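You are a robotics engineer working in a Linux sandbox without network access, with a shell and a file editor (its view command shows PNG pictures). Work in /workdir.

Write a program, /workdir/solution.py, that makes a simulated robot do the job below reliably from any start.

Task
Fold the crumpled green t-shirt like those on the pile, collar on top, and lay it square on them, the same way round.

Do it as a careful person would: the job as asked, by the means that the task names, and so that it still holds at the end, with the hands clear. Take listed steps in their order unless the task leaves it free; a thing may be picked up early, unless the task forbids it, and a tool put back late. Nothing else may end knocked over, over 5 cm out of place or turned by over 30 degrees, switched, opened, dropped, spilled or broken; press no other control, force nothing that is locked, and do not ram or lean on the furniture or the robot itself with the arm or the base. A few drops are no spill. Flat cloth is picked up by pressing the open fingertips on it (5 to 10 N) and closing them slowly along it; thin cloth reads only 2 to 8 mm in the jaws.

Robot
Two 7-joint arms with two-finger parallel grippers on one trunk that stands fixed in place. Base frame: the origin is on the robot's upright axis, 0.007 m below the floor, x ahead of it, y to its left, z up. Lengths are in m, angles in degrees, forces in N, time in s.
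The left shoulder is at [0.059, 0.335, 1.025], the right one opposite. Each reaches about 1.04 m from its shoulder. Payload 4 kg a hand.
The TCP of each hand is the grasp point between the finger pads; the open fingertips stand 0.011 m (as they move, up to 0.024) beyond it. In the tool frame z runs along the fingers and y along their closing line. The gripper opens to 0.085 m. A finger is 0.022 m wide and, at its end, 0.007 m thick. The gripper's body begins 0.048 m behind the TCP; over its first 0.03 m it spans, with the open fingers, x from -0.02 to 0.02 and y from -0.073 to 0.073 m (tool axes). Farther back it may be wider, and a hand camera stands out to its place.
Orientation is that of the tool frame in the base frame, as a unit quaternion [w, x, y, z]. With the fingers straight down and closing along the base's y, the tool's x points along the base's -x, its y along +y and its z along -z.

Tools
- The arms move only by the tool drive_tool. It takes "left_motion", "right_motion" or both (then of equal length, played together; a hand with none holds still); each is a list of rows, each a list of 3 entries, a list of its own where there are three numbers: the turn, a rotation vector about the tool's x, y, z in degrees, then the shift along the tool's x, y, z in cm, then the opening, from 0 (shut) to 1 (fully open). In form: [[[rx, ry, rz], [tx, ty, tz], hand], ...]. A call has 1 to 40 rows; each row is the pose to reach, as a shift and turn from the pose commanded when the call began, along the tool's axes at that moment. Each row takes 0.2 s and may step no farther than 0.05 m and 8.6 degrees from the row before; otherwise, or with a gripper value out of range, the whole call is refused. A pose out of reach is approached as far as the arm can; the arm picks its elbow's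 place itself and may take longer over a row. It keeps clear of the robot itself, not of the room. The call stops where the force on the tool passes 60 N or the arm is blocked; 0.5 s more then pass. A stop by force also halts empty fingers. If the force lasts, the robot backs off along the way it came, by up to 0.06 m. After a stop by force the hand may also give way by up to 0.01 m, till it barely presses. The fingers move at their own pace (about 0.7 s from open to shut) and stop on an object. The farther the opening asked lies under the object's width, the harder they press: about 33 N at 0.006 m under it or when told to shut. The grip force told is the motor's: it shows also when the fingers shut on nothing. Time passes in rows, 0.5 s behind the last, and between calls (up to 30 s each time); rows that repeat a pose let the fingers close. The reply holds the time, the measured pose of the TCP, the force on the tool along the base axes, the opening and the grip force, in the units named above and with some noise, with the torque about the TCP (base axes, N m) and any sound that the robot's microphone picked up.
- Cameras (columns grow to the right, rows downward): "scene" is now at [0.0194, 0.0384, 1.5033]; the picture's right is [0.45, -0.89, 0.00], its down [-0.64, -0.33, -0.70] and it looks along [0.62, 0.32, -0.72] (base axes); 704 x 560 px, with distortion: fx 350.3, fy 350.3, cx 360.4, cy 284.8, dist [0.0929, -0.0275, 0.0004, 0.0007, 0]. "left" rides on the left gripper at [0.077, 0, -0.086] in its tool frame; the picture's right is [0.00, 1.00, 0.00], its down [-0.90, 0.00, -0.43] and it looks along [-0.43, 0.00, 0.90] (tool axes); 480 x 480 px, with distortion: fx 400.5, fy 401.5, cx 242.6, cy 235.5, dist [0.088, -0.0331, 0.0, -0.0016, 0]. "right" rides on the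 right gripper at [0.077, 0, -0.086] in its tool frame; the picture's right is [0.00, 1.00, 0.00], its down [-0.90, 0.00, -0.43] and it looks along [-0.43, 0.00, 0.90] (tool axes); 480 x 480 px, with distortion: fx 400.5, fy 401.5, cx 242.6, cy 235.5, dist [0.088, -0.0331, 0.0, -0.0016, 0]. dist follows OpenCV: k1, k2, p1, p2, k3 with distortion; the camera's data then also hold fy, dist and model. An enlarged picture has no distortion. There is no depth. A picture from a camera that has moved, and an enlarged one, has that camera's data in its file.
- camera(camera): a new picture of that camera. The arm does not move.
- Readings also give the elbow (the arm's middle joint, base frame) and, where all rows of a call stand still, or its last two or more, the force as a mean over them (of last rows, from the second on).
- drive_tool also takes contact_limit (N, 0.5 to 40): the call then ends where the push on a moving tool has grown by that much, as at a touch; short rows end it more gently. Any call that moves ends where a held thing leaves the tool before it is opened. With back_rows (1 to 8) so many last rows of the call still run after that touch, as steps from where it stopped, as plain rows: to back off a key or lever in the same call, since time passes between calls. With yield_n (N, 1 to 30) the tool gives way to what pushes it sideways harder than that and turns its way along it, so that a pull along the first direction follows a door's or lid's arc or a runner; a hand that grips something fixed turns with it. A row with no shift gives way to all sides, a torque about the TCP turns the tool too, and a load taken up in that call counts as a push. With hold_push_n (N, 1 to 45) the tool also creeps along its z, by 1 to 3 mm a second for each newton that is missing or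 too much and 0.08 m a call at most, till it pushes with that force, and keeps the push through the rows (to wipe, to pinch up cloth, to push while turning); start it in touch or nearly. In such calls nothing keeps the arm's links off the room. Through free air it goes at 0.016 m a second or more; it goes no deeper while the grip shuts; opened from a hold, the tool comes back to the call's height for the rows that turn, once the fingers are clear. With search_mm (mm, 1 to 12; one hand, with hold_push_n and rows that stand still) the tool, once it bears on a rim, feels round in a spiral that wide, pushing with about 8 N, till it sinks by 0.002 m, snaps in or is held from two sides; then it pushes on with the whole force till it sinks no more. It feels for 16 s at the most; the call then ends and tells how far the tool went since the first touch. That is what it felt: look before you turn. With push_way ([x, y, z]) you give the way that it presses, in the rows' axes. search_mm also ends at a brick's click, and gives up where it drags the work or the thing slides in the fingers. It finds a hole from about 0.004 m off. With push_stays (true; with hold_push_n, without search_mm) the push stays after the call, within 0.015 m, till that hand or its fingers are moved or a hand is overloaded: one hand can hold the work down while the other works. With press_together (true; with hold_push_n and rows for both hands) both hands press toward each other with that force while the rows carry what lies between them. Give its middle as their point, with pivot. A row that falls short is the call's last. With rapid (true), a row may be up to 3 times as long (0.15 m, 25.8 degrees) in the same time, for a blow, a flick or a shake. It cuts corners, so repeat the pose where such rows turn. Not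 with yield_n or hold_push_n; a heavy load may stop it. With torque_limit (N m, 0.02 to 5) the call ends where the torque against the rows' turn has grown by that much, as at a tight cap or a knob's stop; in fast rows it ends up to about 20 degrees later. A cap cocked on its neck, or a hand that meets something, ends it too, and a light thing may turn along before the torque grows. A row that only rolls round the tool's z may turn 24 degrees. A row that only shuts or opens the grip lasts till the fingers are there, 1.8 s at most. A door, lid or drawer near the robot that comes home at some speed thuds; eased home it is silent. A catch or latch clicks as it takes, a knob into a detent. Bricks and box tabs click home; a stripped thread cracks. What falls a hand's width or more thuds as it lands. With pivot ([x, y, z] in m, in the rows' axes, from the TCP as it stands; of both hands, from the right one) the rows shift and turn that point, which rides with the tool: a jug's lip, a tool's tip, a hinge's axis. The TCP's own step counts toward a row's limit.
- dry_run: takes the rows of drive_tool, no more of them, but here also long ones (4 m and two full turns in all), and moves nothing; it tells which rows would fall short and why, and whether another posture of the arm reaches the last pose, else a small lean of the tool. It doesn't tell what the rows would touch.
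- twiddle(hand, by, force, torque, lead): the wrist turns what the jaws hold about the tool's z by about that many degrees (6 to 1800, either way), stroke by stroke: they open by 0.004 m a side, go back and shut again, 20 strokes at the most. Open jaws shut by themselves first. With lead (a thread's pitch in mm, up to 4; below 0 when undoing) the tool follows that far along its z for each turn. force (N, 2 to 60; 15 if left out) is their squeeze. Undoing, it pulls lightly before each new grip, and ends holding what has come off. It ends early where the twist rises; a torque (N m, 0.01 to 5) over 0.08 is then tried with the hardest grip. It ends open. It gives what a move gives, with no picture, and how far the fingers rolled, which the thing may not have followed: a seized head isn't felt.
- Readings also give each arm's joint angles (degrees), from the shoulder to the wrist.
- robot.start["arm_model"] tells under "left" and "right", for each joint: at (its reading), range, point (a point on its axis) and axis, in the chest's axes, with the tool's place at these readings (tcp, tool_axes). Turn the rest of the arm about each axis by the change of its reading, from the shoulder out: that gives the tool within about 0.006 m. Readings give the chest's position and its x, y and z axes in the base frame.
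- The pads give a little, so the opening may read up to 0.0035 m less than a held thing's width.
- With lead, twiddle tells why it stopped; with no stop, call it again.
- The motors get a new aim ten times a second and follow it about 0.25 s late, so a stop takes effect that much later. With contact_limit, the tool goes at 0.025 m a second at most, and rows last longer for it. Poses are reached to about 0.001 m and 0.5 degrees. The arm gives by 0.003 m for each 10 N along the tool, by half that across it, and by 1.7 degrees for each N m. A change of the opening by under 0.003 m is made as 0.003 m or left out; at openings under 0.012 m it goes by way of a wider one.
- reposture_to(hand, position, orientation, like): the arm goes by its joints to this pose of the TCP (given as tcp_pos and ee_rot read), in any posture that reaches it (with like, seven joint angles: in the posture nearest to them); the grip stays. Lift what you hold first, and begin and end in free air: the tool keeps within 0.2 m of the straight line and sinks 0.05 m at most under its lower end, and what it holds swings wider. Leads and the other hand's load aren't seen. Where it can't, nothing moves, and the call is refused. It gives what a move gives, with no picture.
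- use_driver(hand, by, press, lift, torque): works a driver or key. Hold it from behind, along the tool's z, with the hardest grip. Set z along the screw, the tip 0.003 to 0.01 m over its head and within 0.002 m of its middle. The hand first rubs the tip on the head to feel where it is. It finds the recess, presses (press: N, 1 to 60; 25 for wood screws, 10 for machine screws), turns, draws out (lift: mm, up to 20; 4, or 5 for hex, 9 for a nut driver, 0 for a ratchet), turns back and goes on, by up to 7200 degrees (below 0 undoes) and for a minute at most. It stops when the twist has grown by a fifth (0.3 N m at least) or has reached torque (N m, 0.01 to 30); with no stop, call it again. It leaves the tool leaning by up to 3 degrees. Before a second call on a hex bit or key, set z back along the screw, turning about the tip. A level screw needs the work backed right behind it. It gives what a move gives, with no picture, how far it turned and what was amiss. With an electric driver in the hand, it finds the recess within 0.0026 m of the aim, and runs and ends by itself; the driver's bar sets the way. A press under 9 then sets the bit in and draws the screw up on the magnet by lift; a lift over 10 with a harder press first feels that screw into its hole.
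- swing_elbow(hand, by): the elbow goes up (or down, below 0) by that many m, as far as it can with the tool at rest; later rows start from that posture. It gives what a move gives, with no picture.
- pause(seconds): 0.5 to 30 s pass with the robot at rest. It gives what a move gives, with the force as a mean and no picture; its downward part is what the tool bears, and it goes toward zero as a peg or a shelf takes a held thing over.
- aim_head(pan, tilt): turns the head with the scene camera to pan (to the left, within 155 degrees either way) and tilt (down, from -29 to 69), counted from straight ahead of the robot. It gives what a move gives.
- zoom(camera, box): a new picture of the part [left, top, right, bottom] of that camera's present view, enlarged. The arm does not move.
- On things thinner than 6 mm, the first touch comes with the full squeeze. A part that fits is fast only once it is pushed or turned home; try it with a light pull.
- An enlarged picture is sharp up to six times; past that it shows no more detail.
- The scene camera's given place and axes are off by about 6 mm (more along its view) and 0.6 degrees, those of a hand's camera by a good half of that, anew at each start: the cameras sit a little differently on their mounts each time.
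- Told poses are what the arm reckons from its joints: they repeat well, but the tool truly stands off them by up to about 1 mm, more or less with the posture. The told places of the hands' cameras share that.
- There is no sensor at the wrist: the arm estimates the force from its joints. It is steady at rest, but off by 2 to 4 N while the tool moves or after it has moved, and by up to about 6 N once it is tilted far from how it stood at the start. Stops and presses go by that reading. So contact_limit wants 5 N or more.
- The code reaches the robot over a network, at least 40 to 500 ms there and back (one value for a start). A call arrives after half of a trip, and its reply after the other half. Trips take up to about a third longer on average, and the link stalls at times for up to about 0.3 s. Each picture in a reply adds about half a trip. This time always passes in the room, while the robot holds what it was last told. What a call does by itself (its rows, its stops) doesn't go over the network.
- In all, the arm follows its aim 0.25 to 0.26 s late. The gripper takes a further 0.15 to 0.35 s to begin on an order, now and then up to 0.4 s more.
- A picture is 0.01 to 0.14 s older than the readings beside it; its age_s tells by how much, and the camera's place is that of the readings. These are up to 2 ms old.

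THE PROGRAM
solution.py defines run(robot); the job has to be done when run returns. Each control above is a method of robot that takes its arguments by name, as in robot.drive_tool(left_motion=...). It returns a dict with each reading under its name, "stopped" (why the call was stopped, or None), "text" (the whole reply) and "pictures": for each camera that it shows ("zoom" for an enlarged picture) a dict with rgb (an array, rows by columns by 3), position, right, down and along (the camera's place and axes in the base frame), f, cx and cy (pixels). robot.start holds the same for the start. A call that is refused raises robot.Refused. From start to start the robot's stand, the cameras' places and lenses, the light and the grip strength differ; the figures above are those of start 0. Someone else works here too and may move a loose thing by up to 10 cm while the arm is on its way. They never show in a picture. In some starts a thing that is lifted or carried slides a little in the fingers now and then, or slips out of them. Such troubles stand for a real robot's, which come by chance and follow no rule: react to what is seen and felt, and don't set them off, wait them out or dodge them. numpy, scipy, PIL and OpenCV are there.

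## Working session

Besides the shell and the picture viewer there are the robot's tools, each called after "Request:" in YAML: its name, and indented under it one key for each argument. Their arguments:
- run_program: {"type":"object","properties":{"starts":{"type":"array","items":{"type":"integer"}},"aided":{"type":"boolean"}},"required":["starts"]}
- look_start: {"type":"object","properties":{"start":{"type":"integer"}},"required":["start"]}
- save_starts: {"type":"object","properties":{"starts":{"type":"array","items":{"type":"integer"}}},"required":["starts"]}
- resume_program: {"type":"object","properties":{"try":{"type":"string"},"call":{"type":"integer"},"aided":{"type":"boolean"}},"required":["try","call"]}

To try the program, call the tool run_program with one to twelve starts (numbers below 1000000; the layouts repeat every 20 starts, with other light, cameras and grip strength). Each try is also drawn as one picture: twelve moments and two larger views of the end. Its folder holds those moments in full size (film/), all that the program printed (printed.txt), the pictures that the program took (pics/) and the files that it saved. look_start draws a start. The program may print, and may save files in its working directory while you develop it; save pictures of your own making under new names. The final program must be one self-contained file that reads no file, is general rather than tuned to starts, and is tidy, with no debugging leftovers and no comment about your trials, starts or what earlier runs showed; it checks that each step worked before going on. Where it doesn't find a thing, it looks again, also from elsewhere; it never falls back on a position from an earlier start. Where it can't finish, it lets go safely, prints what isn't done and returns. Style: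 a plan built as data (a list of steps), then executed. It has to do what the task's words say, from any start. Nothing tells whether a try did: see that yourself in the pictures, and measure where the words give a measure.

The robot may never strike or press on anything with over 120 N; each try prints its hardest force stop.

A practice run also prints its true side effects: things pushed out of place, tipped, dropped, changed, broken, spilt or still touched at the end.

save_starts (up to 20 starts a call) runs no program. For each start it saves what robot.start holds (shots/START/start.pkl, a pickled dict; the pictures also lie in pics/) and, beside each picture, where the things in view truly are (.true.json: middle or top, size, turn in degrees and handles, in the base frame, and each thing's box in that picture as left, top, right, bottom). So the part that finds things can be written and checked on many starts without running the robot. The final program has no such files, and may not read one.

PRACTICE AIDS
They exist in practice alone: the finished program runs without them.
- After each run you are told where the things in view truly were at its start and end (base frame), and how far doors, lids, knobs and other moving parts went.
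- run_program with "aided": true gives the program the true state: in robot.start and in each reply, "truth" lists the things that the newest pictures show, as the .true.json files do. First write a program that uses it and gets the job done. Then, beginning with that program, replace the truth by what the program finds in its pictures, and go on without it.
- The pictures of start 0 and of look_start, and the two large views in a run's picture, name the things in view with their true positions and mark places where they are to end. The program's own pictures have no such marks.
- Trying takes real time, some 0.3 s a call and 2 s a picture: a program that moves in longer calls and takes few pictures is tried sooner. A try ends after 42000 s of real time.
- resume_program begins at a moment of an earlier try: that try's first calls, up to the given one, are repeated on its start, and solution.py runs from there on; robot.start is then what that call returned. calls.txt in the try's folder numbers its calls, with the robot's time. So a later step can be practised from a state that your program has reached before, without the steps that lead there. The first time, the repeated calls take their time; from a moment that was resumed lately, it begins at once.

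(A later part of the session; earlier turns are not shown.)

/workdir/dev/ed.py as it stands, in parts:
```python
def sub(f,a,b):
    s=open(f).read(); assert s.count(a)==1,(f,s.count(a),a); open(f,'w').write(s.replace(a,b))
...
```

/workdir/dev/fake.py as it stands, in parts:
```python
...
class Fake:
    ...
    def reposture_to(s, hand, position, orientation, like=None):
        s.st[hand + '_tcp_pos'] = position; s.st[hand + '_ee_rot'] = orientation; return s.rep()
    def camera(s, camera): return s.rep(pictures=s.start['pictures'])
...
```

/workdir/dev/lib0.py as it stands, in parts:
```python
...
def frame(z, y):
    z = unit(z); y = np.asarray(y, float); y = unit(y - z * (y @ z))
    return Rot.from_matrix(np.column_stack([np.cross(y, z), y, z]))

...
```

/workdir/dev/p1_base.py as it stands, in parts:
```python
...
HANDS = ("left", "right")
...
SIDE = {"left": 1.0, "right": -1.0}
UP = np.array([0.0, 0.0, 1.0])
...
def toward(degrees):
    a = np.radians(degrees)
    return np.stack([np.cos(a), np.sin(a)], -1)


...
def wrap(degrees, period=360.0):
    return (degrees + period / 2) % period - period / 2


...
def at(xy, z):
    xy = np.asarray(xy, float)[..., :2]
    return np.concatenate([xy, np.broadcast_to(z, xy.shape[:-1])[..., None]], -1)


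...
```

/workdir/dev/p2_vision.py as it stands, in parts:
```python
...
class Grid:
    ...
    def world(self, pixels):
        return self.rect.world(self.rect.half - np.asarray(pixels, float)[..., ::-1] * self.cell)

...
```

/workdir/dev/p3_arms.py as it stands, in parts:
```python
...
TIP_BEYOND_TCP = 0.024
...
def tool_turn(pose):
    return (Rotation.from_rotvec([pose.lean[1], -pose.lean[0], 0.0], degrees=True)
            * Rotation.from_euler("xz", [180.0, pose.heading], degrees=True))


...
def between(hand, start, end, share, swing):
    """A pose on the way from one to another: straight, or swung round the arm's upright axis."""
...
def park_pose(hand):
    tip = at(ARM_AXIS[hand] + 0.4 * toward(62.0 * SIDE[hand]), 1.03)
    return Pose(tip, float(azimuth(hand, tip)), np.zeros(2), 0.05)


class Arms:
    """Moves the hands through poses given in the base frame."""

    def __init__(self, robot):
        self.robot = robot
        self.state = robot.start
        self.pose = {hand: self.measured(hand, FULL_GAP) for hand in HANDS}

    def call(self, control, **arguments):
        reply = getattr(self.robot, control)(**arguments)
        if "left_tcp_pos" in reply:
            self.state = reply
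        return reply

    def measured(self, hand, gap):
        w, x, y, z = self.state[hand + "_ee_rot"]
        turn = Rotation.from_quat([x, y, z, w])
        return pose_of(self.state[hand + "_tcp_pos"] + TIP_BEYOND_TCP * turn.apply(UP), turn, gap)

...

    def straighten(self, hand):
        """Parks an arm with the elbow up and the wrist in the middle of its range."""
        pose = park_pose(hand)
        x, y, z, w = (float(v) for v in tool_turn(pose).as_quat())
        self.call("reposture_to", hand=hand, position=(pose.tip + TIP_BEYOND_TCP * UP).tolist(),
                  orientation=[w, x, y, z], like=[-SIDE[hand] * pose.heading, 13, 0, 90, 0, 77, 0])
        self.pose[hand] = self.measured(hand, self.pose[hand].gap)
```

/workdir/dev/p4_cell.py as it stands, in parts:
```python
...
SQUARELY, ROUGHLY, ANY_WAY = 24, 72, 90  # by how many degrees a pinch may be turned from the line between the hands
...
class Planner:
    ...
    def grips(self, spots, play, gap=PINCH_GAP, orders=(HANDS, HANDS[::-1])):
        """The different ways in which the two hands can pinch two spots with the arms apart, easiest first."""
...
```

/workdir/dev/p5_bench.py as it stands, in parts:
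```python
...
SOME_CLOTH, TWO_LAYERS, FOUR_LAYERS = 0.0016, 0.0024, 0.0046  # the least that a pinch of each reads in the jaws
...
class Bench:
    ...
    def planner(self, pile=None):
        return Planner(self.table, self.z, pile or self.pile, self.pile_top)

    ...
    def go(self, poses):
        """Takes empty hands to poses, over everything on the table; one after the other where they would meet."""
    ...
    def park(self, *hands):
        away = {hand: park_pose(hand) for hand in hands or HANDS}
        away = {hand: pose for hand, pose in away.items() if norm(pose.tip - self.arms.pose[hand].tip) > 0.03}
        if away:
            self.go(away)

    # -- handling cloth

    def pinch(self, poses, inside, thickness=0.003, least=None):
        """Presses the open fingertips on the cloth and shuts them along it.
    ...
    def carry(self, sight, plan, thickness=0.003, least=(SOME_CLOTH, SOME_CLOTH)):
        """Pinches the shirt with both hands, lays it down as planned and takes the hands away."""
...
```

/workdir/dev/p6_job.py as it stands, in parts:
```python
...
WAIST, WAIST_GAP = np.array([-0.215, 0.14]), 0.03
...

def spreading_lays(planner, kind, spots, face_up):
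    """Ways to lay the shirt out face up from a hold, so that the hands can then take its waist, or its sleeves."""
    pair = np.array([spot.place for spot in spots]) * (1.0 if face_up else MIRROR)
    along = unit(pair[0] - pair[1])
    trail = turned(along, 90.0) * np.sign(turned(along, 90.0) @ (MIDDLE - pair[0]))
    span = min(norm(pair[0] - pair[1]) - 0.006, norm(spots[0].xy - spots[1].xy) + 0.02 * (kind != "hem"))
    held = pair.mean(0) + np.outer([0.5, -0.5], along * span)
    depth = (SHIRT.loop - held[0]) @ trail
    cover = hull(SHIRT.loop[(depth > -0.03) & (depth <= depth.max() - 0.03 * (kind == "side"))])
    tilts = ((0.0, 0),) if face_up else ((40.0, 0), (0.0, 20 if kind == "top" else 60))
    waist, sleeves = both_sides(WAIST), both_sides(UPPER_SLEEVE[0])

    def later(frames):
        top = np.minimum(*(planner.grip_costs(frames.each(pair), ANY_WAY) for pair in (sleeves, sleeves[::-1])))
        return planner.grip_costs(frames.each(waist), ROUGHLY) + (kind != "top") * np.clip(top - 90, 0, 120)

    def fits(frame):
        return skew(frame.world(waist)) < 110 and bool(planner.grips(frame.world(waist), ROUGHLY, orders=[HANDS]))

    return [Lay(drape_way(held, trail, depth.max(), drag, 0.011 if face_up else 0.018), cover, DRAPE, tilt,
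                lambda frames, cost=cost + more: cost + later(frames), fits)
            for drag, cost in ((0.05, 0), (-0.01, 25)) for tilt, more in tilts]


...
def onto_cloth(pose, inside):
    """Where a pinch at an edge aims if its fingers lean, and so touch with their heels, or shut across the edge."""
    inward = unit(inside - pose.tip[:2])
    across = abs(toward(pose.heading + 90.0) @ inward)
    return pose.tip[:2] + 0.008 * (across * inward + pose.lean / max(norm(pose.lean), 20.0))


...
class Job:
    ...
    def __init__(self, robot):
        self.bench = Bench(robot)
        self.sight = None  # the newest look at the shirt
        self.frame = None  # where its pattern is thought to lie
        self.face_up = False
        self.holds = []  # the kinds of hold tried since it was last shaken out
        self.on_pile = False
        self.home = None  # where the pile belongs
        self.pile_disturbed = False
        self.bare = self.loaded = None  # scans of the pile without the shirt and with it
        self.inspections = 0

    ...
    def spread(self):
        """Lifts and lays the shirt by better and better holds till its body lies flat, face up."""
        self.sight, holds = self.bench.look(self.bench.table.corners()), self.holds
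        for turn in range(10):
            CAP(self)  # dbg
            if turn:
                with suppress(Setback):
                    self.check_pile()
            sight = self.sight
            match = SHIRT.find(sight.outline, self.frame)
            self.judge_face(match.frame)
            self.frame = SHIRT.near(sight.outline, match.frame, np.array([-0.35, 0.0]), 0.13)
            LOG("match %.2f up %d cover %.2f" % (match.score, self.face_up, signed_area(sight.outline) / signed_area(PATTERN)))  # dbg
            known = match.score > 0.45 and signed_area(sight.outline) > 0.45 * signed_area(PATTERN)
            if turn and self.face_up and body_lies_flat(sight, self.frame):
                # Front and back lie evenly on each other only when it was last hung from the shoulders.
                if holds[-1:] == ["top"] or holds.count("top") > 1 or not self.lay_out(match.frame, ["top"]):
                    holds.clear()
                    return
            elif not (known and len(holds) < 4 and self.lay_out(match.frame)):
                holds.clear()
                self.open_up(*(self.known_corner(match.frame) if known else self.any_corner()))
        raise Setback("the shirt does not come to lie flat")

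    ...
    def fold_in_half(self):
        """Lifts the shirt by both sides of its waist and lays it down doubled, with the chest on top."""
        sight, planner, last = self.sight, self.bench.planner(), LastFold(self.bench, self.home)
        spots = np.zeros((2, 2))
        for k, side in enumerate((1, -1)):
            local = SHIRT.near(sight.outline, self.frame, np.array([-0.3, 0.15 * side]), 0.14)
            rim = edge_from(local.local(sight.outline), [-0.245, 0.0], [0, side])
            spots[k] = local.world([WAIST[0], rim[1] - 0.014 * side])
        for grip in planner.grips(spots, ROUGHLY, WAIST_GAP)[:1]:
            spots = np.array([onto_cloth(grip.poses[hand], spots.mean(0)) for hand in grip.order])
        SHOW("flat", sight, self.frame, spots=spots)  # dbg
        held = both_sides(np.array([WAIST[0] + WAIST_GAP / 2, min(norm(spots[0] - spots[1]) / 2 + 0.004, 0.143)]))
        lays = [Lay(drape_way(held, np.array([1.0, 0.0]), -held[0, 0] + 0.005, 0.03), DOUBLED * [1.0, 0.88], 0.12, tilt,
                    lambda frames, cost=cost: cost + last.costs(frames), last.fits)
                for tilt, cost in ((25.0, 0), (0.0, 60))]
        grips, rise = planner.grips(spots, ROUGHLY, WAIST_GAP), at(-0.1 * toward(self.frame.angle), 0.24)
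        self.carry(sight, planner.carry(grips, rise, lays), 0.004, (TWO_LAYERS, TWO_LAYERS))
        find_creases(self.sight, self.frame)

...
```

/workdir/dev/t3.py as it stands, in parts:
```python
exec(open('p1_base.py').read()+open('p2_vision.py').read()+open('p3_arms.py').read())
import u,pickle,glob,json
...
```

```bash
cd /workdir; for d in runs/01[7-9]_* runs/02[0-2]_*; do [ -f $d/log.txt ] && { echo "== $d"; awk '$1=="last"{l=$0} $1=="inspect"{print "   " l; sub(/.*shares/,""); print "      " $0}' $d/log.txt; }; done | cut -c1-150
```

```text
== runs/017_start107
   last fold cost 95 grip 35 swing 5 tilt 25 side 1 ('left', 'right') askew [0, 0] leans [-9.  0. 21.  0.] [ 20. -44.  20. -12.] [-23. -27.   0. -25.]
      inspect [ 0.008  0.005 -0.005  0.01 ] [0.005 0.001] 5.40066025715123 Lettering(frame=Rect(centre=array([0.804, 0.065]), angle=-130.2230338914526
== runs/017_start15
   last fold cost 139 grip 68 swing 4 tilt 25 side 1 ('left', 'right') askew [0, 0] leans [18. -0. 45. -0.] [ 47. -44.   3.   7.] [ 15. -34.  20.   4.
      inspect [ 0.011  0.001 -0.004  0.014] [ 0.015 -0.001] 3.0870765124329296 Lettering(frame=Rect(centre=array([ 0.814, -0.128]), angle=-170.1851306
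== runs/017_start2000
   last fold cost 111 grip 35 swing 10 tilt 25 side 1 ('left', 'right') askew [0, 0] leans [ 0.  0. 27.  0.] [ 26. -67.  35. -28.] [ -8. -26.  23. -28
      inspect [ 0.012  0.011 -0.001  0.018] [0.002 0.005] 3.7534428476072037 Lettering(frame=Rect(centre=array([0.888, 0.08 ]), angle=-123.78600605858
== runs/017_start2001
   last fold cost 103 grip 34 swing 42 tilt 25 side -1 ('right', 'left') askew [0, 0] leans [ 0.  0. 27. -0.] [-5. 15.  3. -7.] [ -0.  25.  26. -14.]
      inspect [0.008 0.004 0.01  0.001] [-0.004  0.004] -5.954199851151145 Lettering(frame=Rect(centre=array([ 0.623, -0.246]), angle=174.857362928568
== runs/017_start2003
== runs/017_start2007
   last fold cost 81 grip 36 swing 2 tilt 25 side 1 ('left', 'right') askew [0, 0] leans [ 0.  0. 27. -0.] [ 23. -38.  23. -10.] [-16. -25.   9. -26.]
      inspect [ 0.008  0.002 -0.005  0.011] [-0.002 -0.004] 6.5295804202260115 Lettering(frame=Rect(centre=array([0.804, 0.12 ]), angle=-131.875804087
== runs/017_start2008
   last fold cost 108 grip 44 swing 48 tilt 25 side -1 ('right', 'left') askew [0, 0] leans [ 0.  0. 27.  0.] [  7.  18.   6. -15.] [  5.  25.  29. -2
      inspect [0.003 0.01  0.005 0.005] [-0.01   0.003] 0.8970996561204458 Lettering(frame=Rect(centre=array([ 0.709, -0.204]), angle=-170.60796204685
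== runs/017_start2009
   last fold cost 108 grip 38 swing 39 tilt 25 side -1 ('right', 'left') askew [0, 0] leans [ 0.  0. 27. -0.] [-4. 24.  3. -7.] [ -0.  25.  25. -17.]
      inspect [-0.003  0.001  0.004  0.003] [-0.004  0.002] 0.6953911600421918 Lettering(frame=Rect(centre=array([ 0.64 , -0.222]), angle=-171.8595848
== runs/017_start2014
   last fold cost 103 grip 38 swing 41 tilt 25 side -1 ('right', 'left') askew [0, 0] leans [-9.  0. 18. -0.] [-3. 16.  3. -7.] [ -0.  25.  27. -14.]
      inspect [0.008 0.003 0.011 0.004] [ 0.004 -0.001] 0.2754921710318854 Lettering(frame=Rect(centre=array([ 0.649, -0.242]), angle=-178.60640833931
== runs/017_start2016
   last fold cost 106 grip 37 swing -2 tilt 25 side 1 ('left', 'right') askew [0, 0] leans [ 0.  0. 24. -0.] [ 28. -56.  28. -16.] [  0. -25.  31. -27
      inspect [-0.002 -0.002  0.005  0.011] [-0.008  0.001] 7.6746002099031045 Lettering(frame=Rect(centre=array([0.854, 0.046]), angle=-129.390156374
== runs/017_start2019
   last fold cost 132 grip 79 swing 30 tilt 25 side -1 ('right', 'left') askew [24, 0] leans [ 8.  4. 27. -0.] [ 15.   3.  18. -19.] [ 11.  24.  32. -
      inspect [ 0.021 -0.003 -0.008  0.013] [ 0.022 -0.006] 3.6241575731561966 Lettering(frame=Rect(centre=array([ 0.766, -0.255]), angle=-170.6316184
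== runs/017_start47
   last fold cost 107 grip 44 swing 6 tilt 25 side -1 ('right', 'left') askew [0, 0] leans [ 3. -0. 27.  0.] [-6. 15.  3. -7.] [ -0.  25.  29. -14.]
      inspect [0.006 0.002 0.004 0.006] [-0.001 -0.001] -1.1767759254881298 Lettering(frame=Rect(centre=array([ 0.633, -0.325]), angle=175.35038390387
== runs/018_start107
   last fold cost 112 grip 39 swing 5 tilt 25 side 1 ('left', 'right') askew [0, 0] leans [-18.   0.  12.  -0.] [ 23. -57.  25. -17.] [-15. -27.  16. 
      inspect [ 0.026 -0.001  0.061  0.053] [-0.004 -0.001] 5.5 thick 0.038
== runs/018_start2009
   last fold cost 120 grip 83 swing -130 tilt 25 side 1 ('left', 'right') askew [-24, 0] leans [-8.  4. 18. -0.] [ 36. -50.   0.  -0.] [ -1. -35.   8.
      inspect [ 0.017  0.009 -0.002  0.006] [0.009 0.004] 9.1 thick 0.032
== runs/018_start2014
   last fold cost 107 grip 45 swing 35 tilt 25 side -1 ('right', 'left') askew [0, 0] leans [ 3. -0. 27.  0.] [-5. 15.  3. -7.] [ -0.  25.  26. -14.]
      inspect [ 0.007 -0.003 -0.002  0.006] [-0.005  0.005] -3.5 thick 0.032
== runs/018_start2019
   last fold cost 146 grip 81 swing 50 tilt 25 side -1 ('right', 'left') askew [24, 0] leans [ 8.  4. 27.  0.] [ 11.   0.  11. -25.] [ 18.  20.  26. -
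      inspect [0.02  0.01  0.002 0.007] [ 0.019 -0.002] -4.2 thick 0.034
== runs/018_start3000
== runs/018_start3001
== runs/018_start3002
   last fold cost 103 grip 43 swing 37 tilt 25 side -1 ('right', 'left') askew [0, 0] leans [-9. -0. 27.  0.] [-9. 22.  3. -7.] [-0. 25. 22. -5.]
      inspect [0.019 0.002 0.002 0.008] [0.006 0.001] -8.2 thick 0.028
== runs/018_start3003
   last fold cost 97 grip 33 swing 4 tilt 25 side 1 ('left', 'right') askew [0, 0] leans [ 0.  0. 24.  0.] [ 20. -41.  33. -19.] [-16. -25.  12. -28.]
      inspect [ 0.014 -0.001 -0.004  0.007] [0.011 0.001] 3.1 thick 0.032
== runs/018_start3004
   last fold cost 97 grip 36 swing 1 tilt 25 side 1 ('left', 'right') askew [0, 0] leans [ 0.  0. 27.  0.] [ 18. -34.  27. -14.] [-24. -25.   8. -27.]
      inspect [ 0.018  0.008 -0.004  0.006] [0.008 0.005] 5.3 thick 0.026
== runs/018_start3005
   last fold cost 118 grip 36 swing 17 tilt 25 side -1 ('right', 'left') askew [0, 0] leans [ 0.  0. 27.  0.] [ -3.   7.   9. -18.] [  0.  25.  32. -3
      inspect [ 0.009 -0.006  0.01   0.03 ] [0.001 0.005] 5.7 thick 0.030
== runs/018_start3006
   last fold cost 116 grip 71 swing 39 tilt 25 side -1 ('right', 'left') askew [24, 0] leans [ 3.  1. 18.  0.] [  2.   1.   6. -15.] [ -0.  25.  23. -
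      inspect [ 0.016 -0.003 -0.006  0.009] [ 0.015 -0.004] -0.3 thick 0.032
== runs/018_start3009
   last fold cost 116 grip 52 swing -129 tilt 25 side 1 ('left', 'right') askew [180, 0] leans [-18.   0.   9.  -0.] [ 36. -53.   0.  -0.] [  3. -28. 
      inspect [0.013 0.006 0.062 0.008] [ 0.008 -0.001] 4.3 thick 0.034
== runs/019_start3000
   last fold cost 125 grip 87 swing 27 tilt 25 side -1 ('right', 'left') askew [24, 0] leans [16.  7. 27.  0.] [ 15.   5.  11. -21.] [  6.  25.  30. -
      inspect [ 0.016  0.    -0.009  0.014] [-0.004 -0.002 -0.009  0.006] [ 0.02  -0.008] -1.2 thick 0.026
== runs/019_start3007
   last fold cost 165 grip 84 swing 2 tilt 25 side -1 ('left', 'right') askew [0, 0] leans [30. -0. 45.  0.] [ 30. -19.  16.  18.] [ 44. -39.   0.  25
      inspect [ 0.015 -0.003 -0.009  0.022] [-0.007 -0.002 -0.008  0.007] [ 0.026 -0.005] 3.0 thick 0.032
== runs/019_start3008
   last fold cost 122 grip 90 swing 21 tilt 25 side 1 ('left', 'right') askew [0, 24] leans [12.  0. 38. 17.] [ 12. -30.  26.  11.] [ -0. -25.  28. -1
      inspect [0.004 0.003 0.003 0.011] [-0.001 -0.002 -0.008  0.007] [ 0.002 -0.002] -1.5 thick 0.034
== runs/019_start3010
   last fold cost 113 grip 39 swing 11 tilt 25 side -1 ('right', 'left') askew [0, 0] leans [ 0.  0. 27.  0.] [ -8.  14.   8. -14.] [ -0.  25.  29. -2
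      inspect [0.005 0.001 0.003 0.007] [-0.004 -0.003 -0.009  0.004] [-0.006 -0.002] 3.2 thick 0.032
   last fold cost 107 grip 46 swing 28 tilt 25 side -1 ('right', 'left') askew [0, 0] leans [ 6.  0. 27.  0.] [ 0.  0. 28. -8.] [-0. 25. 25. -8.]
      inspect [ 0.009  0.008 -0.003  0.004] [-0.002 -0.003 -0.008  0.002] [0.007 0.003] -1.2 thick 0.030
== runs/019_start3011
   last fold cost 113 grip 42 swing 23 tilt 25 side -1 ('right', 'left') askew [0, 0] leans [-9. -0. 27.  0.] [ -8.  14.   9. -16.] [ -0.  25.  27. -2
      inspect [ 0.004 -0.     0.003  0.01 ] [-0.004 -0.005 -0.007  0.006] [-0.004 -0.003] 7.7 thick 0.028
   last fold cost 124 grip 51 swing -151 tilt 25 side 1 ('left', 'right') askew [-180, 0] leans [-27.  -0.   0.   0.] [ 31. -57.   0.  -0.] [  7. -30.
      inspect [ 0.015  0.008 -0.006  0.004] [-0.    -0.004 -0.006  0.004] [0.002 0.004] 8.4 thick 0.034
== runs/019_start3012
   last fold cost 99 grip 39 swing 4 tilt 25 side 1 ('left', 'right') askew [0, 0] leans [ 0.  0. 30. -0.] [  2. -31.  30. -22.] [-16. -25.  13. -28.]
      inspect [ 0.011 -0.001 -0.005  0.01 ] [-0.    -0.004 -0.004 -0.004] [ 0.004 -0.004] 2.6 thick 0.028
== runs/019_start3013
   last fold cost 115 grip 74 swing 35 tilt 25 side -1 ('right', 'left') askew [24, 0] leans [ 5.  2. 18.  0.] [ -0.   9.   8. -14.] [ 0. 25. 22. -6.]
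      inspect [ 0.018  0.005 -0.006  0.004] [-0.001 -0.005 -0.007  0.004] [0.018 0.003] 0.5 thick 0.028
== runs/019_start3014
   last fold cost 104 grip 51 swing 4 tilt 25 side -1 ('right', 'left') askew [0, 0] leans [ 6.  0. 27. -0.] [  1.   8.  11. -21.] [  0.  25.  28. -16
      inspect [0.007 0.    0.001 0.006] [-0.001 -0.001 -0.007  0.007] [-0.  0.] 2.4 thick 0.032
== runs/019_start3015
   last fold cost 102 grip 38 swing 12 tilt 25 side 1 ('left', 'right') askew [0, 0] leans [ 0.  0. 30. -0.] [ 19. -44.  29. -18.] [-24. -25.   7. -27
      inspect [ 0.008  0.006 -0.002  0.01 ] [ 0.002 -0.    -0.001 -0.006] [0.001 0.006] 0.2 thick 0.032
== runs/019_start3016
   last fold cost 118 grip 49 swing 6 tilt 25 side -1 ('right', 'left') askew [0, 0] leans [ 9. -0. 27. -0.] [  0.   0.  17. -16.] [  0.  25.  33. -22
      inspect [ 0.007 -0.002  0.008  0.008] [-0.002 -0.005 -0.007  0.005] [ 0.009 -0.003] 3.2 thick 0.032
== runs/019_start3017
   last fold cost 96 grip 35 swing 7 tilt 25 side 1 ('left', 'right') askew [0, 0] leans [ 0.  0. 27. -0.] [ 18. -42.  31. -20.] [-16. -25.   9. -28.]
      inspect [0.    0.001 0.004 0.005] [ 0.    -0.003 -0.004 -0.004] [-0.004 -0.001] -0.3 thick 0.034
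== runs/019_start3019
   last fold cost 157 grip 96 swing 24 tilt 25 side -1 ('right', 'left') askew [24, 0] leans [22. 10. 27. -0.] [ 21.   5.  20. -32.] [ 16.  24.  32. -
      inspect [ 0.017  0.003 -0.01   0.014] [-0.002 -0.002 -0.008  0.008] [ 0.026 -0.009] -0.6 thick 0.030
   last fold cost 144 grip 99 swing 25 tilt 25 side 1 ('left', 'right') askew [0, 24] leans [15. -0. 38. 17.] [ 25. -38.  27.   4.] [  8. -31.  32. -2
      inspect [ 0.019  0.004 -0.004  0.011] [-0.003 -0.001 -0.007  0.004] [0.019 0.008] 3.0 thick 0.034
== runs/022_start3007
   last fold cost 176 grip 103 swing 4 tilt 25 side 1 ('left', 'right') askew [0, 24] leans [21. -0. 44. 20.] [ 56. -53.   4.   7.] [ 27. -38.  22.   
      inspect [0.01  0.005 0.002 0.018] [-0.008 -0.003 -0.008  0.006] [0.009 0.002] 3.8 thick 0.034
== runs/022_start3012
   last fold cost 96 grip 35 swing 3 tilt 25 side 1 ('left', 'right') askew [0, 0] leans [ 0.  0. 27.  0.] [ 19. -40.  32. -18.] [-16. -25.  11. -28.]
      inspect [0.001 0.001 0.004 0.006] [ 0.    -0.004 -0.005 -0.004] [-0.008 -0.   ] 6.5 thick 0.028
== runs/022_start5000
   last fold cost 101 grip 36 swing 0 tilt 25 side 1 ('left', 'right') askew [0, 0] leans [ 0.  0. 24. -0.] [ 21. -45.  28. -16.] [-16. -25.  15. -27.
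      inspect [ 0.016 -0.001 -0.003  0.012] [-0.001 -0.002 -0.003 -0.006] [ 0.01  -0.001] -1.2 thick 0.030
== runs/022_start5001
   last fold cost 114 grip 36 swing 34 tilt 25 side -1 ('right', 'left') askew [0, 0] leans [ 0.  0. 27.  0.] [ -7.  14.   8. -14.] [  0.  25.  30. -2
      inspect [ 0.007  0.    -0.002  0.005] [-0.003 -0.004 -0.01   0.004] [0.006 0.003] 2.6 thick 0.034
== runs/022_start5003
   last fold cost 92 grip 34 swing 9 tilt 25 side 1 ('left', 'right') askew [0, 0] leans [ 0.  0. 30. -0.] [ 19. -39.  29. -17.] [-16. -25.   9. -27.]
      inspect [ 0.004 -0.001  0.009  0.008] [-0.001 -0.005 -0.005 -0.004] [-0.004 -0.002] 9.2 thick 0.034
   last fold cost 102 grip 34 swing 2 tilt 25 side 1 ('left', 'right') askew [0, 0] leans [ 0.  0. 30. -0.] [ 24. -48.  34. -20.] [ -8. -25.  21. -29.
      inspect [ 0.01  -0.001 -0.004  0.012] [-0.002 -0.003 -0.004 -0.008] [0.007 0.   ] 6.4 thick 0.032
== runs/022_start5007
   last fold cost 92 grip 35 swing -0 tilt 25 side 1 ('left', 'right') askew [0, 0] leans [-18.  -0.  12.   0.] [ 26. -45.  25. -11.] [ -8. -25.  25. 
      inspect [ 0.001  0.002 -0.004  0.023] [-0.003  0.    -0.004 -0.005] [-0.     0.002] 4.3 thick 0.028
   last fold cost 83 grip 35 swing 2 tilt 25 side 1 ('left', 'right') askew [0, 0] leans [ 0.  0. 24. -0.] [ 26. -45.  24. -11.] [ -8. -25.  16. -26.]
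      inspect [0.005 0.004 0.    0.01 ] [-0.004 -0.    -0.004 -0.005] [-0.001 -0.002] 0.5 thick 0.028
== runs/022_start5008
   last fold cost 101 grip 37 swing 2 tilt 25 side 1 ('left', 'right') askew [0, 0] leans [ 0.  0. 33. -0.] [ 19. -40.  29. -17.] [-24. -25.   8. -27.
      inspect [0.006 0.003 0.001 0.012] [ 0.002 -0.004 -0.003 -0.004] [-0.001  0.006] 8.1 thick 0.030
== runs/022_start5010
   last fold cost 96 grip 68 swing 35 tilt 25 side -1 ('right', 'left') askew [24, 0] leans [ 0.  0. 18. -0.] [  3.  10.  16. -14.] [ 0. 25. 25. -6.]
      inspect [0.005 0.008 0.007 0.008] [-0.001 -0.001 -0.006  0.007] [-0.004  0.006] 6.0 thick 0.030
== runs/022_start5014
   last fold cost 110 grip 48 swing 35 tilt 25 side -1 ('right', 'left') askew [0, 0] leans [ 6.  0. 27. -0.] [ -1.  17.   8. -14.] [-0. 25. 24. -9.]
      inspect [ 0.002 -0.004  0.007  0.006] [-0.003 -0.004 -0.01   0.004] [-0.003  0.002] 2.5 thick 0.032
== runs/022_start5016
   last fold cost 96 grip 37 swing 8 tilt 25 side 1 ('left', 'right') askew [0, 0] leans [ 0.  0. 24.  0.] [  4. -35.  20. -12.] [-16. -25.  11. -26.]
      inspect [ 0.005 -0.001 -0.003  0.009] [-0.002 -0.002 -0.004 -0.008] [-0.001 -0.005] 3.9 thick 0.032
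== runs/022_start5019
   last fold cost 132 grip 85 swing 38 tilt 25 side -1 ('right', 'left') askew [24, 0] leans [11.  5. 27.  0.] [ 14.   4.  15. -29.] [  8.  25.  31. -
      inspect [ 0.019 -0.002 -0.01   0.013] [-0.004 -0.003 -0.011  0.006] [ 0.017 -0.01 ] 1.6 thick 0.032
== runs/022_start5030
   last fold cost 197 grip 143 swing -9 tilt 25 side -1 ('right', 'left') askew [24, 0] leans [41. 18. 51.  0.] [ 29.  25.  17. -15.] [ 26.  26.  40. 
      inspect [ 0.014 -0.004 -0.004  0.013] [-0.011 -0.004 -0.005  0.008] [ 0.027 -0.013] -1.6 thick 0.034
```

```bash
cd /workdir; for d in runs/01[5-9]_* runs/02[0-2]_*; do [ -f $d/log.txt ] && { echo -n "${d#runs/}: "; awk '$1=="hold"{h=$2} $1=="plan"{ if(h!=""){printf "%s(%s) ",h,$6; h=""} else if(st=="spread") printf "DIAG "; else printf "HALF(%s %s g%s) ",$6,substr($7,3,1),$NF} $1=="match"{h=""} $1=="STEP"{st=$2;h=""} $1=="SETBACK"{printf "[SB %s %s %s %s] ",$2,$3,$4,$5} $1=="inspect"{printf "INSP "}' $d/log.txt; echo; }; done | cut -c1-260
```

```text
015_start0: DIAG top(-24) top(-24) HALF(40 l g19) INSP 
015_start1: DIAG DIAG side(24) HALF(-24 r g66) INSP 
015_start12: [SB the hands cannot lay] top(-8) top(-16) HALF(48 l g34) INSP 
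015_start14: DIAG side(32) hem(0) top(0) HALF(-32 l g15) INSP 
015_start15: DIAG hem(0) top(0) HALF(-8 l g147) [SB the fingers get too] top(0) HALF(0 l g130) [SB the hands cannot take] 
015_start16: DIAG DIAG top(-24) HALF(40 l g30) INSP 
015_start19: DIAG top(8) side(0) HALF(-32 l g96) INSP 
015_start2: DIAG top(0) HALF(-32 l g15) INSP 
015_start27: DIAG DIAG side(-48) [SB the pile cannot be] DIAG DIAG 
015_start3: DIAG top(-24) HALF(48 l g23) INSP 
015_start5: DIAG top(0) side(0) HALF(-40 l g55) INSP 
015_start7: DIAG top(-24) HALF(40 l g22) INSP [SB the pile cannot be] 
017_start107: DIAG top(-24) HALF(40 l g29) INSP 
017_start15: DIAG side(0) top(0) HALF(0 l g148) INSP 
017_start2000: DIAG side(-64) side(-64) side(-80) hem(-16) DIAG DIAG top(-16) HALF(40 l g41) INSP 
017_start2001: DIAG DIAG top(96) HALF(-40 l g80) [SB the chest does not] top(0) top(0) HALF(-40 l g27) INSP 
017_start2003: DIAG DIAG side(-16) side(-48) side(-48) side(-48) side(-48) DIAG 
017_start2007: DIAG side(0) side(-40) HALF(48 l g121) [SB the fingers get too] side(-40) HALF(48 l g133) [SB the fold across the] top(-16) HALF(40 l g27) INSP 
017_start2008: DIAG DIAG DIAG side(16) side(16) HALF(-40 l g105) INSP 
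017_start2009: DIAG DIAG side(32) HALF(-32 l g59) INSP 
017_start2014: DIAG top(-80) HALF(-32 l g106) INSP 
017_start2016: DIAG side(-48) HALF(48 l g118) INSP 
017_start2019: DIAG side(0) top(8) HALF(-24 l g60) INSP [SB the shirt does not] DIAG side(0) HALF(-24 l g91) [SB the fold across the] 
017_start47: DIAG side(-8) HALF(-8 l g57) INSP 
018_start107: DIAG DIAG DIAG side(-8) HALF(40 l g73) INSP [SB the pile cannot be] 
018_start2009: DIAG DIAG top(-80) HALF(-40 r g66) INSP 
018_start2014: [SB a move was stopped:] DIAG DIAG top(96) HALF(-32 l g92) INSP 
018_start2019: DIAG top(8) HALF(-32 l g92) INSP 
018_start3000: DIAG [SB a move was stopped:] [SB the pile cannot be] [SB the pile cannot be] [SB the pile cannot be] [SB the pile cannot be] [SB the pile cannot be] [SB the pile cannot be] [SB the pile cannot be] [SB the pile cannot be] [SB the pile cannot be]
018_start3001: DIAG side(0) HALF(-8 l g56) [SB the fold across the] DIAG side(-32) 
018_start3002: DIAG side(24) HALF(-40 l g79) INSP 
018_start3003: DIAG side(-48) side(-40) top(-24) HALF(48 l g22) INSP 
018_start3004: DIAG DIAG top(-24) HALF(48 l g25) INSP 
018_start3005: DIAG side(0) HALF(-8 l g64) INSP 
018_start3006: DIAG top(-80) HALF(-32 l g104) [SB the hands cannot take] top(8) HALF(-32 l g15) INSP 
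018_start3009: DIAG top(-80) HALF(-40 r g68) INSP 
019_start3000: DIAG DIAG side(8) top(0) HALF(-24 l g24) INSP 
019_start3007: DIAG top(0) HALF(-8 l g177) INSP [SB the shirt does not] DIAG DIAG DIAG [SB a move was stopped:] hem(0) side(0) hem(0) side(0) side(0) hem(-8) side(0) side(0) side(0) 
019_start3008: DIAG side(8) HALF(-16 l g88) [SB the fold across the] top(8) DIAG top(104) HALF(-16 l g88) INSP 
019_start3010: DIAG side(0) HALF(-8 l g49) INSP [SB forced redo  ] DIAG top(0) HALF(-32 l g15) [SB the chest does not] top(0) HALF(-32 l g15) INSP 
019_start3011: DIAG top(-80) HALF(-16 l g100) INSP [SB forced redo  ] DIAG top(-80) HALF(-32 r g82) INSP 
019_start3012: [SB the fingers get too] DIAG top(-8) DIAG side(-8) side(-8) top(-24) HALF(48 l g36) INSP [SB the pile cannot be] [SB the pile cannot be] [SB the pile cannot be] [SB the pile cannot be] [SB the pile cannot be] [SB the pile cannot be] [SB the pil
019_start3013: DIAG top(0) HALF(-32 l g15) [SB the chest does not] top(-80) HALF(-40 r g73) [SB the chest does not] top(0) HALF(-32 l g15) [SB the chest does not] top(-72) top(-80) top(-80) top(-80) HALF(-40 r g79) [SB the chest does not] top(0) HALF(-32 l g24
019_start3014: DIAG DIAG side(32) side(32) HALF(-32 l g84) [SB the fold across the] top(8) DIAG DIAG top(-80) side(-32) HALF(0 l g70) INSP 
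019_start3015: DIAG hem(-16) side(-32) HALF(48 l g133) [SB the fold across the] top(-24) HALF(40 l g22) INSP 
019_start3016: DIAG side(0) HALF(-8 l g80) [SB the fold across the] top(0) HALF(-8 l g15) INSP 
019_start3017: DIAG top(-24) HALF(48 l g23) INSP 
019_start3019: DIAG DIAG DIAG side(-72) HALF(-16 l g161) [SB the fold across the] top(8) top(8) HALF(-16 l g71) INSP [SB the shirt does not] DIAG top(-64) hem(0) HALF(-16 l g133) INSP 
022_start3007: DIAG hem(0) DIAG top(0) HALF(-8 l g192) INSP 
022_start3012: DIAG top(-24) HALF(48 l g30) INSP 
022_start5000: DIAG top(-24) hem(-16) top(-24) HALF(48 l g23) INSP 
022_start5001: DIAG side(-8) top(0) HALF(-32 l g21) INSP 
022_start5003: DIAG side(-48) HALF(48 l g122) [SB the fingers get too] side(-48) HALF(48 l g133) INSP [SB the shirt does not] DIAG side(-48) [SB the arms would be] side(-48) [SB the arms would be] side(-48) HALF(48 l g136) [SB the fold across the] top(-16) HAL
022_start5007: DIAG side(-40) HALF(40 l g124) [SB the fold across the] top(-16) HALF(40 l g33) INSP [SB the shirt does not] DIAG side(-8) top(-32) HALF(40 l g12) INSP 
022_start5008: DIAG hem(-16) hem(-16) top(-24) HALF(48 l g25) INSP 
022_start5010: DIAG top(-80) HALF(-32 l g104) INSP 
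022_start5014: DIAG DIAG DIAG top(0) HALF(-32 l g15) INSP 
022_start5016: DIAG side(-32) HALF(40 l g119) INSP 
022_start5019: DIAG side(-16) top(0) HALF(-32 l g94) INSP 
022_start5030: DIAG side(0) top(0) HALF(8 l g177) [SB the hands cannot take] top(0) DIAG top(0) HALF(8 l g200) INSP 
```

```bash
cd /workdir/dev; cat > e60.py <<'EOF'
from ed import *
sub('p3_arms.py','''class Arms:
    """Moves the hands through poses given in the base frame."""
''','''def park_joints(hand):
    """The parked arm's joint angles with the elbow up and the wrist in the middle of its range."""
    return [-SIDE[hand] * park_pose(hand).heading, 13, 0, 90, 0, 77, 0]


class Arms:
    """Moves the hands through poses given in the base frame."""
''')
between('p3_arms.py','''    def straighten(self, hand):''','''        self.pose[hand] = self.measured(hand, self.pose[hand].gap)''','''    def twisted(self, hand):
        """Whether a parked arm's elbow has drifted or its wrist has flipped."""
        return np.abs(wrap(np.subtract(self.state[hand + "_joint angles"], park_joints(hand)))).max() > 35

    def straighten(self, hand):
        """Parks an arm in the posture that the planning counts on."""
        pose = park_pose(hand)
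        x, y, z, w = (float(v) for v in tool_turn(pose).as_quat())
        self.call("reposture_to", hand=hand, position=(pose.tip + TIP_BEYOND_TCP * UP).tolist(),
                  orientation=[w, x, y, z], like=park_joints(hand))
''')
sub('p5_bench.py','''        if away:
            self.go(away)
''','''        if away:
            self.go(away)
        for hand in filter(self.arms.twisted, away):
            with suppress(self.arms.robot.Refused):
                self.arms.straighten(hand)
''')
sub('p6_job.py','''["top"]):
                    holds.clear()
                    return
''','''["top"]):
                    return
''')
sub('p6_job.py','''        for grip in planner.grips(spots, ROUGHLY, WAIST_GAP)[:1]:
            spots = np.array([onto_cloth(grip.poses[hand], spots.mean(0)) for hand in grip.order])
''','''        for grip in waist_grips(planner, spots)[:1]:
            spots = np.array([onto_cloth(grip.poses[hand], spots.mean(0)) for hand in HANDS])
''')
sub('p6_job.py','''        grips, rise = planner.grips(spots, ROUGHLY, WAIST_GAP), at(-0.1 * toward(self.frame.angle), 0.24)
        self.carry(sight, planner.carry(grips, rise, lays), 0.004, (TWO_LAYERS, TWO_LAYERS))
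''','''        plan = planner.carry(waist_grips(planner, spots), at(-0.1 * toward(self.frame.angle), 0.24), lays)
        self.holds.append("waist")
        self.carry(sight, plan, 0.004, (TWO_LAYERS, TWO_LAYERS))
        self.holds.clear()
''')
sub('p6_job.py','''def spreading_lays(planner''','''def waist_grips(planner, spots):
    """Grips on both sides of the waist, each hand on its own, so that the collar ends away from the robot."""
    return planner.grips(spots, ROUGHLY, WAIST_GAP, [HANDS])


def spreading_lays(planner''')
sub('p6_job.py','''bool(planner.grips(frame.world(waist), ROUGHLY, orders=[HANDS]))''','''bool(waist_grips(planner, frame.world(waist)))''')
sub('p6_job.py','''# the kinds of hold tried since it was last shaken out''','''# the kinds of hold tried since it was last shaken out or folded''')
sub('fake.py','''s.st[hand + '_ee_rot'] = orientation; return''','''s.st[hand + '_ee_rot'] = orientation; s.st[hand + '_joint angles'] = like; return''')
EOF
python e60.py; cat p1_base.py; grep -n "home.angle\|def find_table" -A0 p*.py; sed -n '/^def find_table/,/^def /p' p2_vision.py
```

```text
"""Spread a crumpled t-shirt, fold it to the size of the pile beside it and lay it on that pile.

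The shirt is shaken out by its corners and laid flat, face up. Lifted at the waist, its lower half falls under; lifted
along one side crease, it is folded in three as it goes down on the pile. For that the pile is slid to where both hands
can work over it, and it is pushed back afterwards. PLAN, at the end of the file, lists the steps.

Lengths are in m and angles in degrees, in the robot's base frame unless a frame is named.
"""

from collections import namedtuple
from contextlib import suppress
from functools import cached_property, lru_cache
from itertools import product

import cv2
import numpy as np
from scipy import ndimage, optimize
from scipy.spatial import cKDTree
from scipy.spatial.transform import Rotation

HANDS = ("left", "right")
OTHER = {"left": "right", "right": "left"}
SIDE = {"left": 1.0, "right": -1.0}
UP = np.array([0.0, 0.0, 1.0])


class Setback(Exception):
    """A step did not work; the job can be taken up again from what is then seen."""


class GiveUp(Exception):
    """The job cannot be finished."""


# ---------------------------------------------------------------- plane geometry

def norm(v):
    return np.linalg.norm(v, axis=-1)


def unit(v):
    v = np.asarray(v, float)
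    return v / np.maximum(norm(v), 1e-9)[..., None]


def toward(degrees):
    a = np.radians(degrees)
    return np.stack([np.cos(a), np.sin(a)], -1)


def bearing(v):
    v = np.asarray(v, float)
    return np.degrees(np.arctan2(v[..., 1], v[..., 0]))


def wrap(degrees, period=360.0):
    return (degrees + period / 2) % period - period / 2


def way_round(line, like):
    """Of the two directions of a line, the one nearer to another direction."""
    return like + wrap(line - like, 180.0)


def turned(v, degrees):
    v, d = np.asarray(v, float), toward(degrees)
    return np.stack([v[..., 0] * d[..., 0] - v[..., 1] * d[..., 1],
                     v[..., 0] * d[..., 1] + v[..., 1] * d[..., 0]], -1)


def at(xy, z):
    xy = np.asarray(xy, float)[..., :2]
    return np.concatenate([xy, np.broadcast_to(z, xy.shape[:-1])[..., None]], -1)


def resample(loop, step):
    """Evenly spaced points along a closed polygon."""
    closed = np.vstack([loop, loop[:1]])
    run = np.r_[0, np.cumsum(norm(np.diff(closed, axis=0)))]
    marks = np.linspace(0, run[-1], max(8, int(run[-1] / step)), endpoint=False)
    return np.column_stack([np.interp(marks, run, closed[:, k]) for k in (0, 1)])


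def signed_area(loop):
    ahead = np.roll(loop, -1, 0)
    return 0.5 * float(np.sum(loop[:, 0] * ahead[:, 1] - loop[:, 1] * ahead[:, 0]))


def normals(loop, reach=1):
    """Outward normals of an anticlockwise loop."""
    return turned(unit(np.roll(loop, -reach, 0) - np.roll(loop, reach, 0)), -90.0)


class Rect(namedtuple("Rect", "centre angle half")):
    """A rectangle in the plane; its own x runs along `angle`."""

    def local(self, xy):
        return turned(np.asarray(xy)[..., :2] - self.centre, -self.angle)

    def world(self, xy):
        return self.centre + turned(xy, self.angle)

    def each(self, points):
        """`world` for a whole array of frames, with the points along the last axis but one."""
        return self.centre[..., None, :] + turned(np.asarray(points)[..., :2], np.asarray(self.angle)[..., None])

    def depth(self, xy):
        """How far points lie inside (negative outside)."""
        over = np.abs(self.local(xy)) - self.half
        return -(norm(np.maximum(over, 0)) + np.minimum(over.max(-1), 0))

    def corners(self):
        return self.world(np.array([[1, 1], [-1, 1], [-1, -1], [1, -1]]) * self.half)


def hull(points):
    return np.float64(cv2.approxPolyDP(cv2.convexHull(np.float32(points)), 0.005, True)[:, 0])


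def bounding_rect(points):
    centre, size, angle = cv2.minAreaRect(np.float32(points))
    return Rect(np.array(centre), float(angle), np.array(size) / 2)


p2_vision.py:144:def find_table(view, z, inside):
--
p6_job.py:173:        passage = Rect((self.home.centre + station.centre) / 2, self.home.angle,
--
p6_job.py:197:        return 0.1 * np.abs(wrap(frames.angle - self.home.angle)) + np.min(
--
p6_job.py:281:        return norm(pile.centre - self.home.centre) < distance and abs(wrap(pile.angle - self.home.angle)) < 20
def find_table(view, z, inside):
    """The rectangle of wood around a point: the one that gathers most of the wood's yellowness."""
    grid = Grid(Rect(inside, 0.0, np.array([1.0, 1.0])), 0.008)
    image = view.from_above(grid, z)
    _, g, b = np.moveaxis(cv2.GaussianBlur(np.float32(image), (0, 0), 0.8), -1, 0) + 8
    yellow, seen = np.log(g / b), image.any(-1)
    cloth = ndimage.binary_fill_holes(green_mask(image))
    near = (norm(grid.points() - inside) < 0.22) & ~cloth
    wood, room = np.median(yellow[near]), np.percentile(yellow[seen], 35)
    score = np.clip((yellow - room) / (wood - room) - 0.5, -0.3, 0.3)
    score = np.float32(np.where(cloth, 0.2, np.where(seen, score, -0.1)))
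    size = score.shape[0]

    def best_box(angle):
        turn = cv2.getRotationMatrix2D((size / 2, size / 2), -angle, 1.0)
        total = cv2.integral(cv2.warpAffine(score, turn, (size, size), borderValue=-0.1))
        mid = size // 2
        top, bottom, left, right = mid - 20, mid + 20, mid - 20, mid + 20
        for _ in range(3):
            across = total[bottom] - total[top]
            left, right = np.argmin(across[:mid]), mid + np.argmax(across[mid:])
            along = total[:, right] - total[:, left]
            top, bottom = np.argmin(along[:mid]), mid + np.argmax(along[mid:])
        high, low = (size / 2 + 0.5 - np.array([[top, left], [bottom, right]])) * grid.cell
        box = Rect(inside + turned((high + low) / 2, angle), angle, (high - low) / 2)
        return along[bottom] - along[top], box

    table = max((best_box(a) for a in np.arange(-25.0, 65.0)), key=lambda found: found[0])[1]
    rim = np.sign(table.local(view.eye)) * (np.abs(table.local(view.eye)) > table.half) * 0.008
    return Rect(table.world(-rim), table.angle, table.half - np.abs(rim))


# The shut fingers as two blocks: half their width and thickness, and how far behind the tip they begin.
FINGER_BLOCKS = ((0.011, 0.0075, 0.001), (0.0065, 0.0135, 0.007))


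def find_fingertip(view, tip, turn):
```

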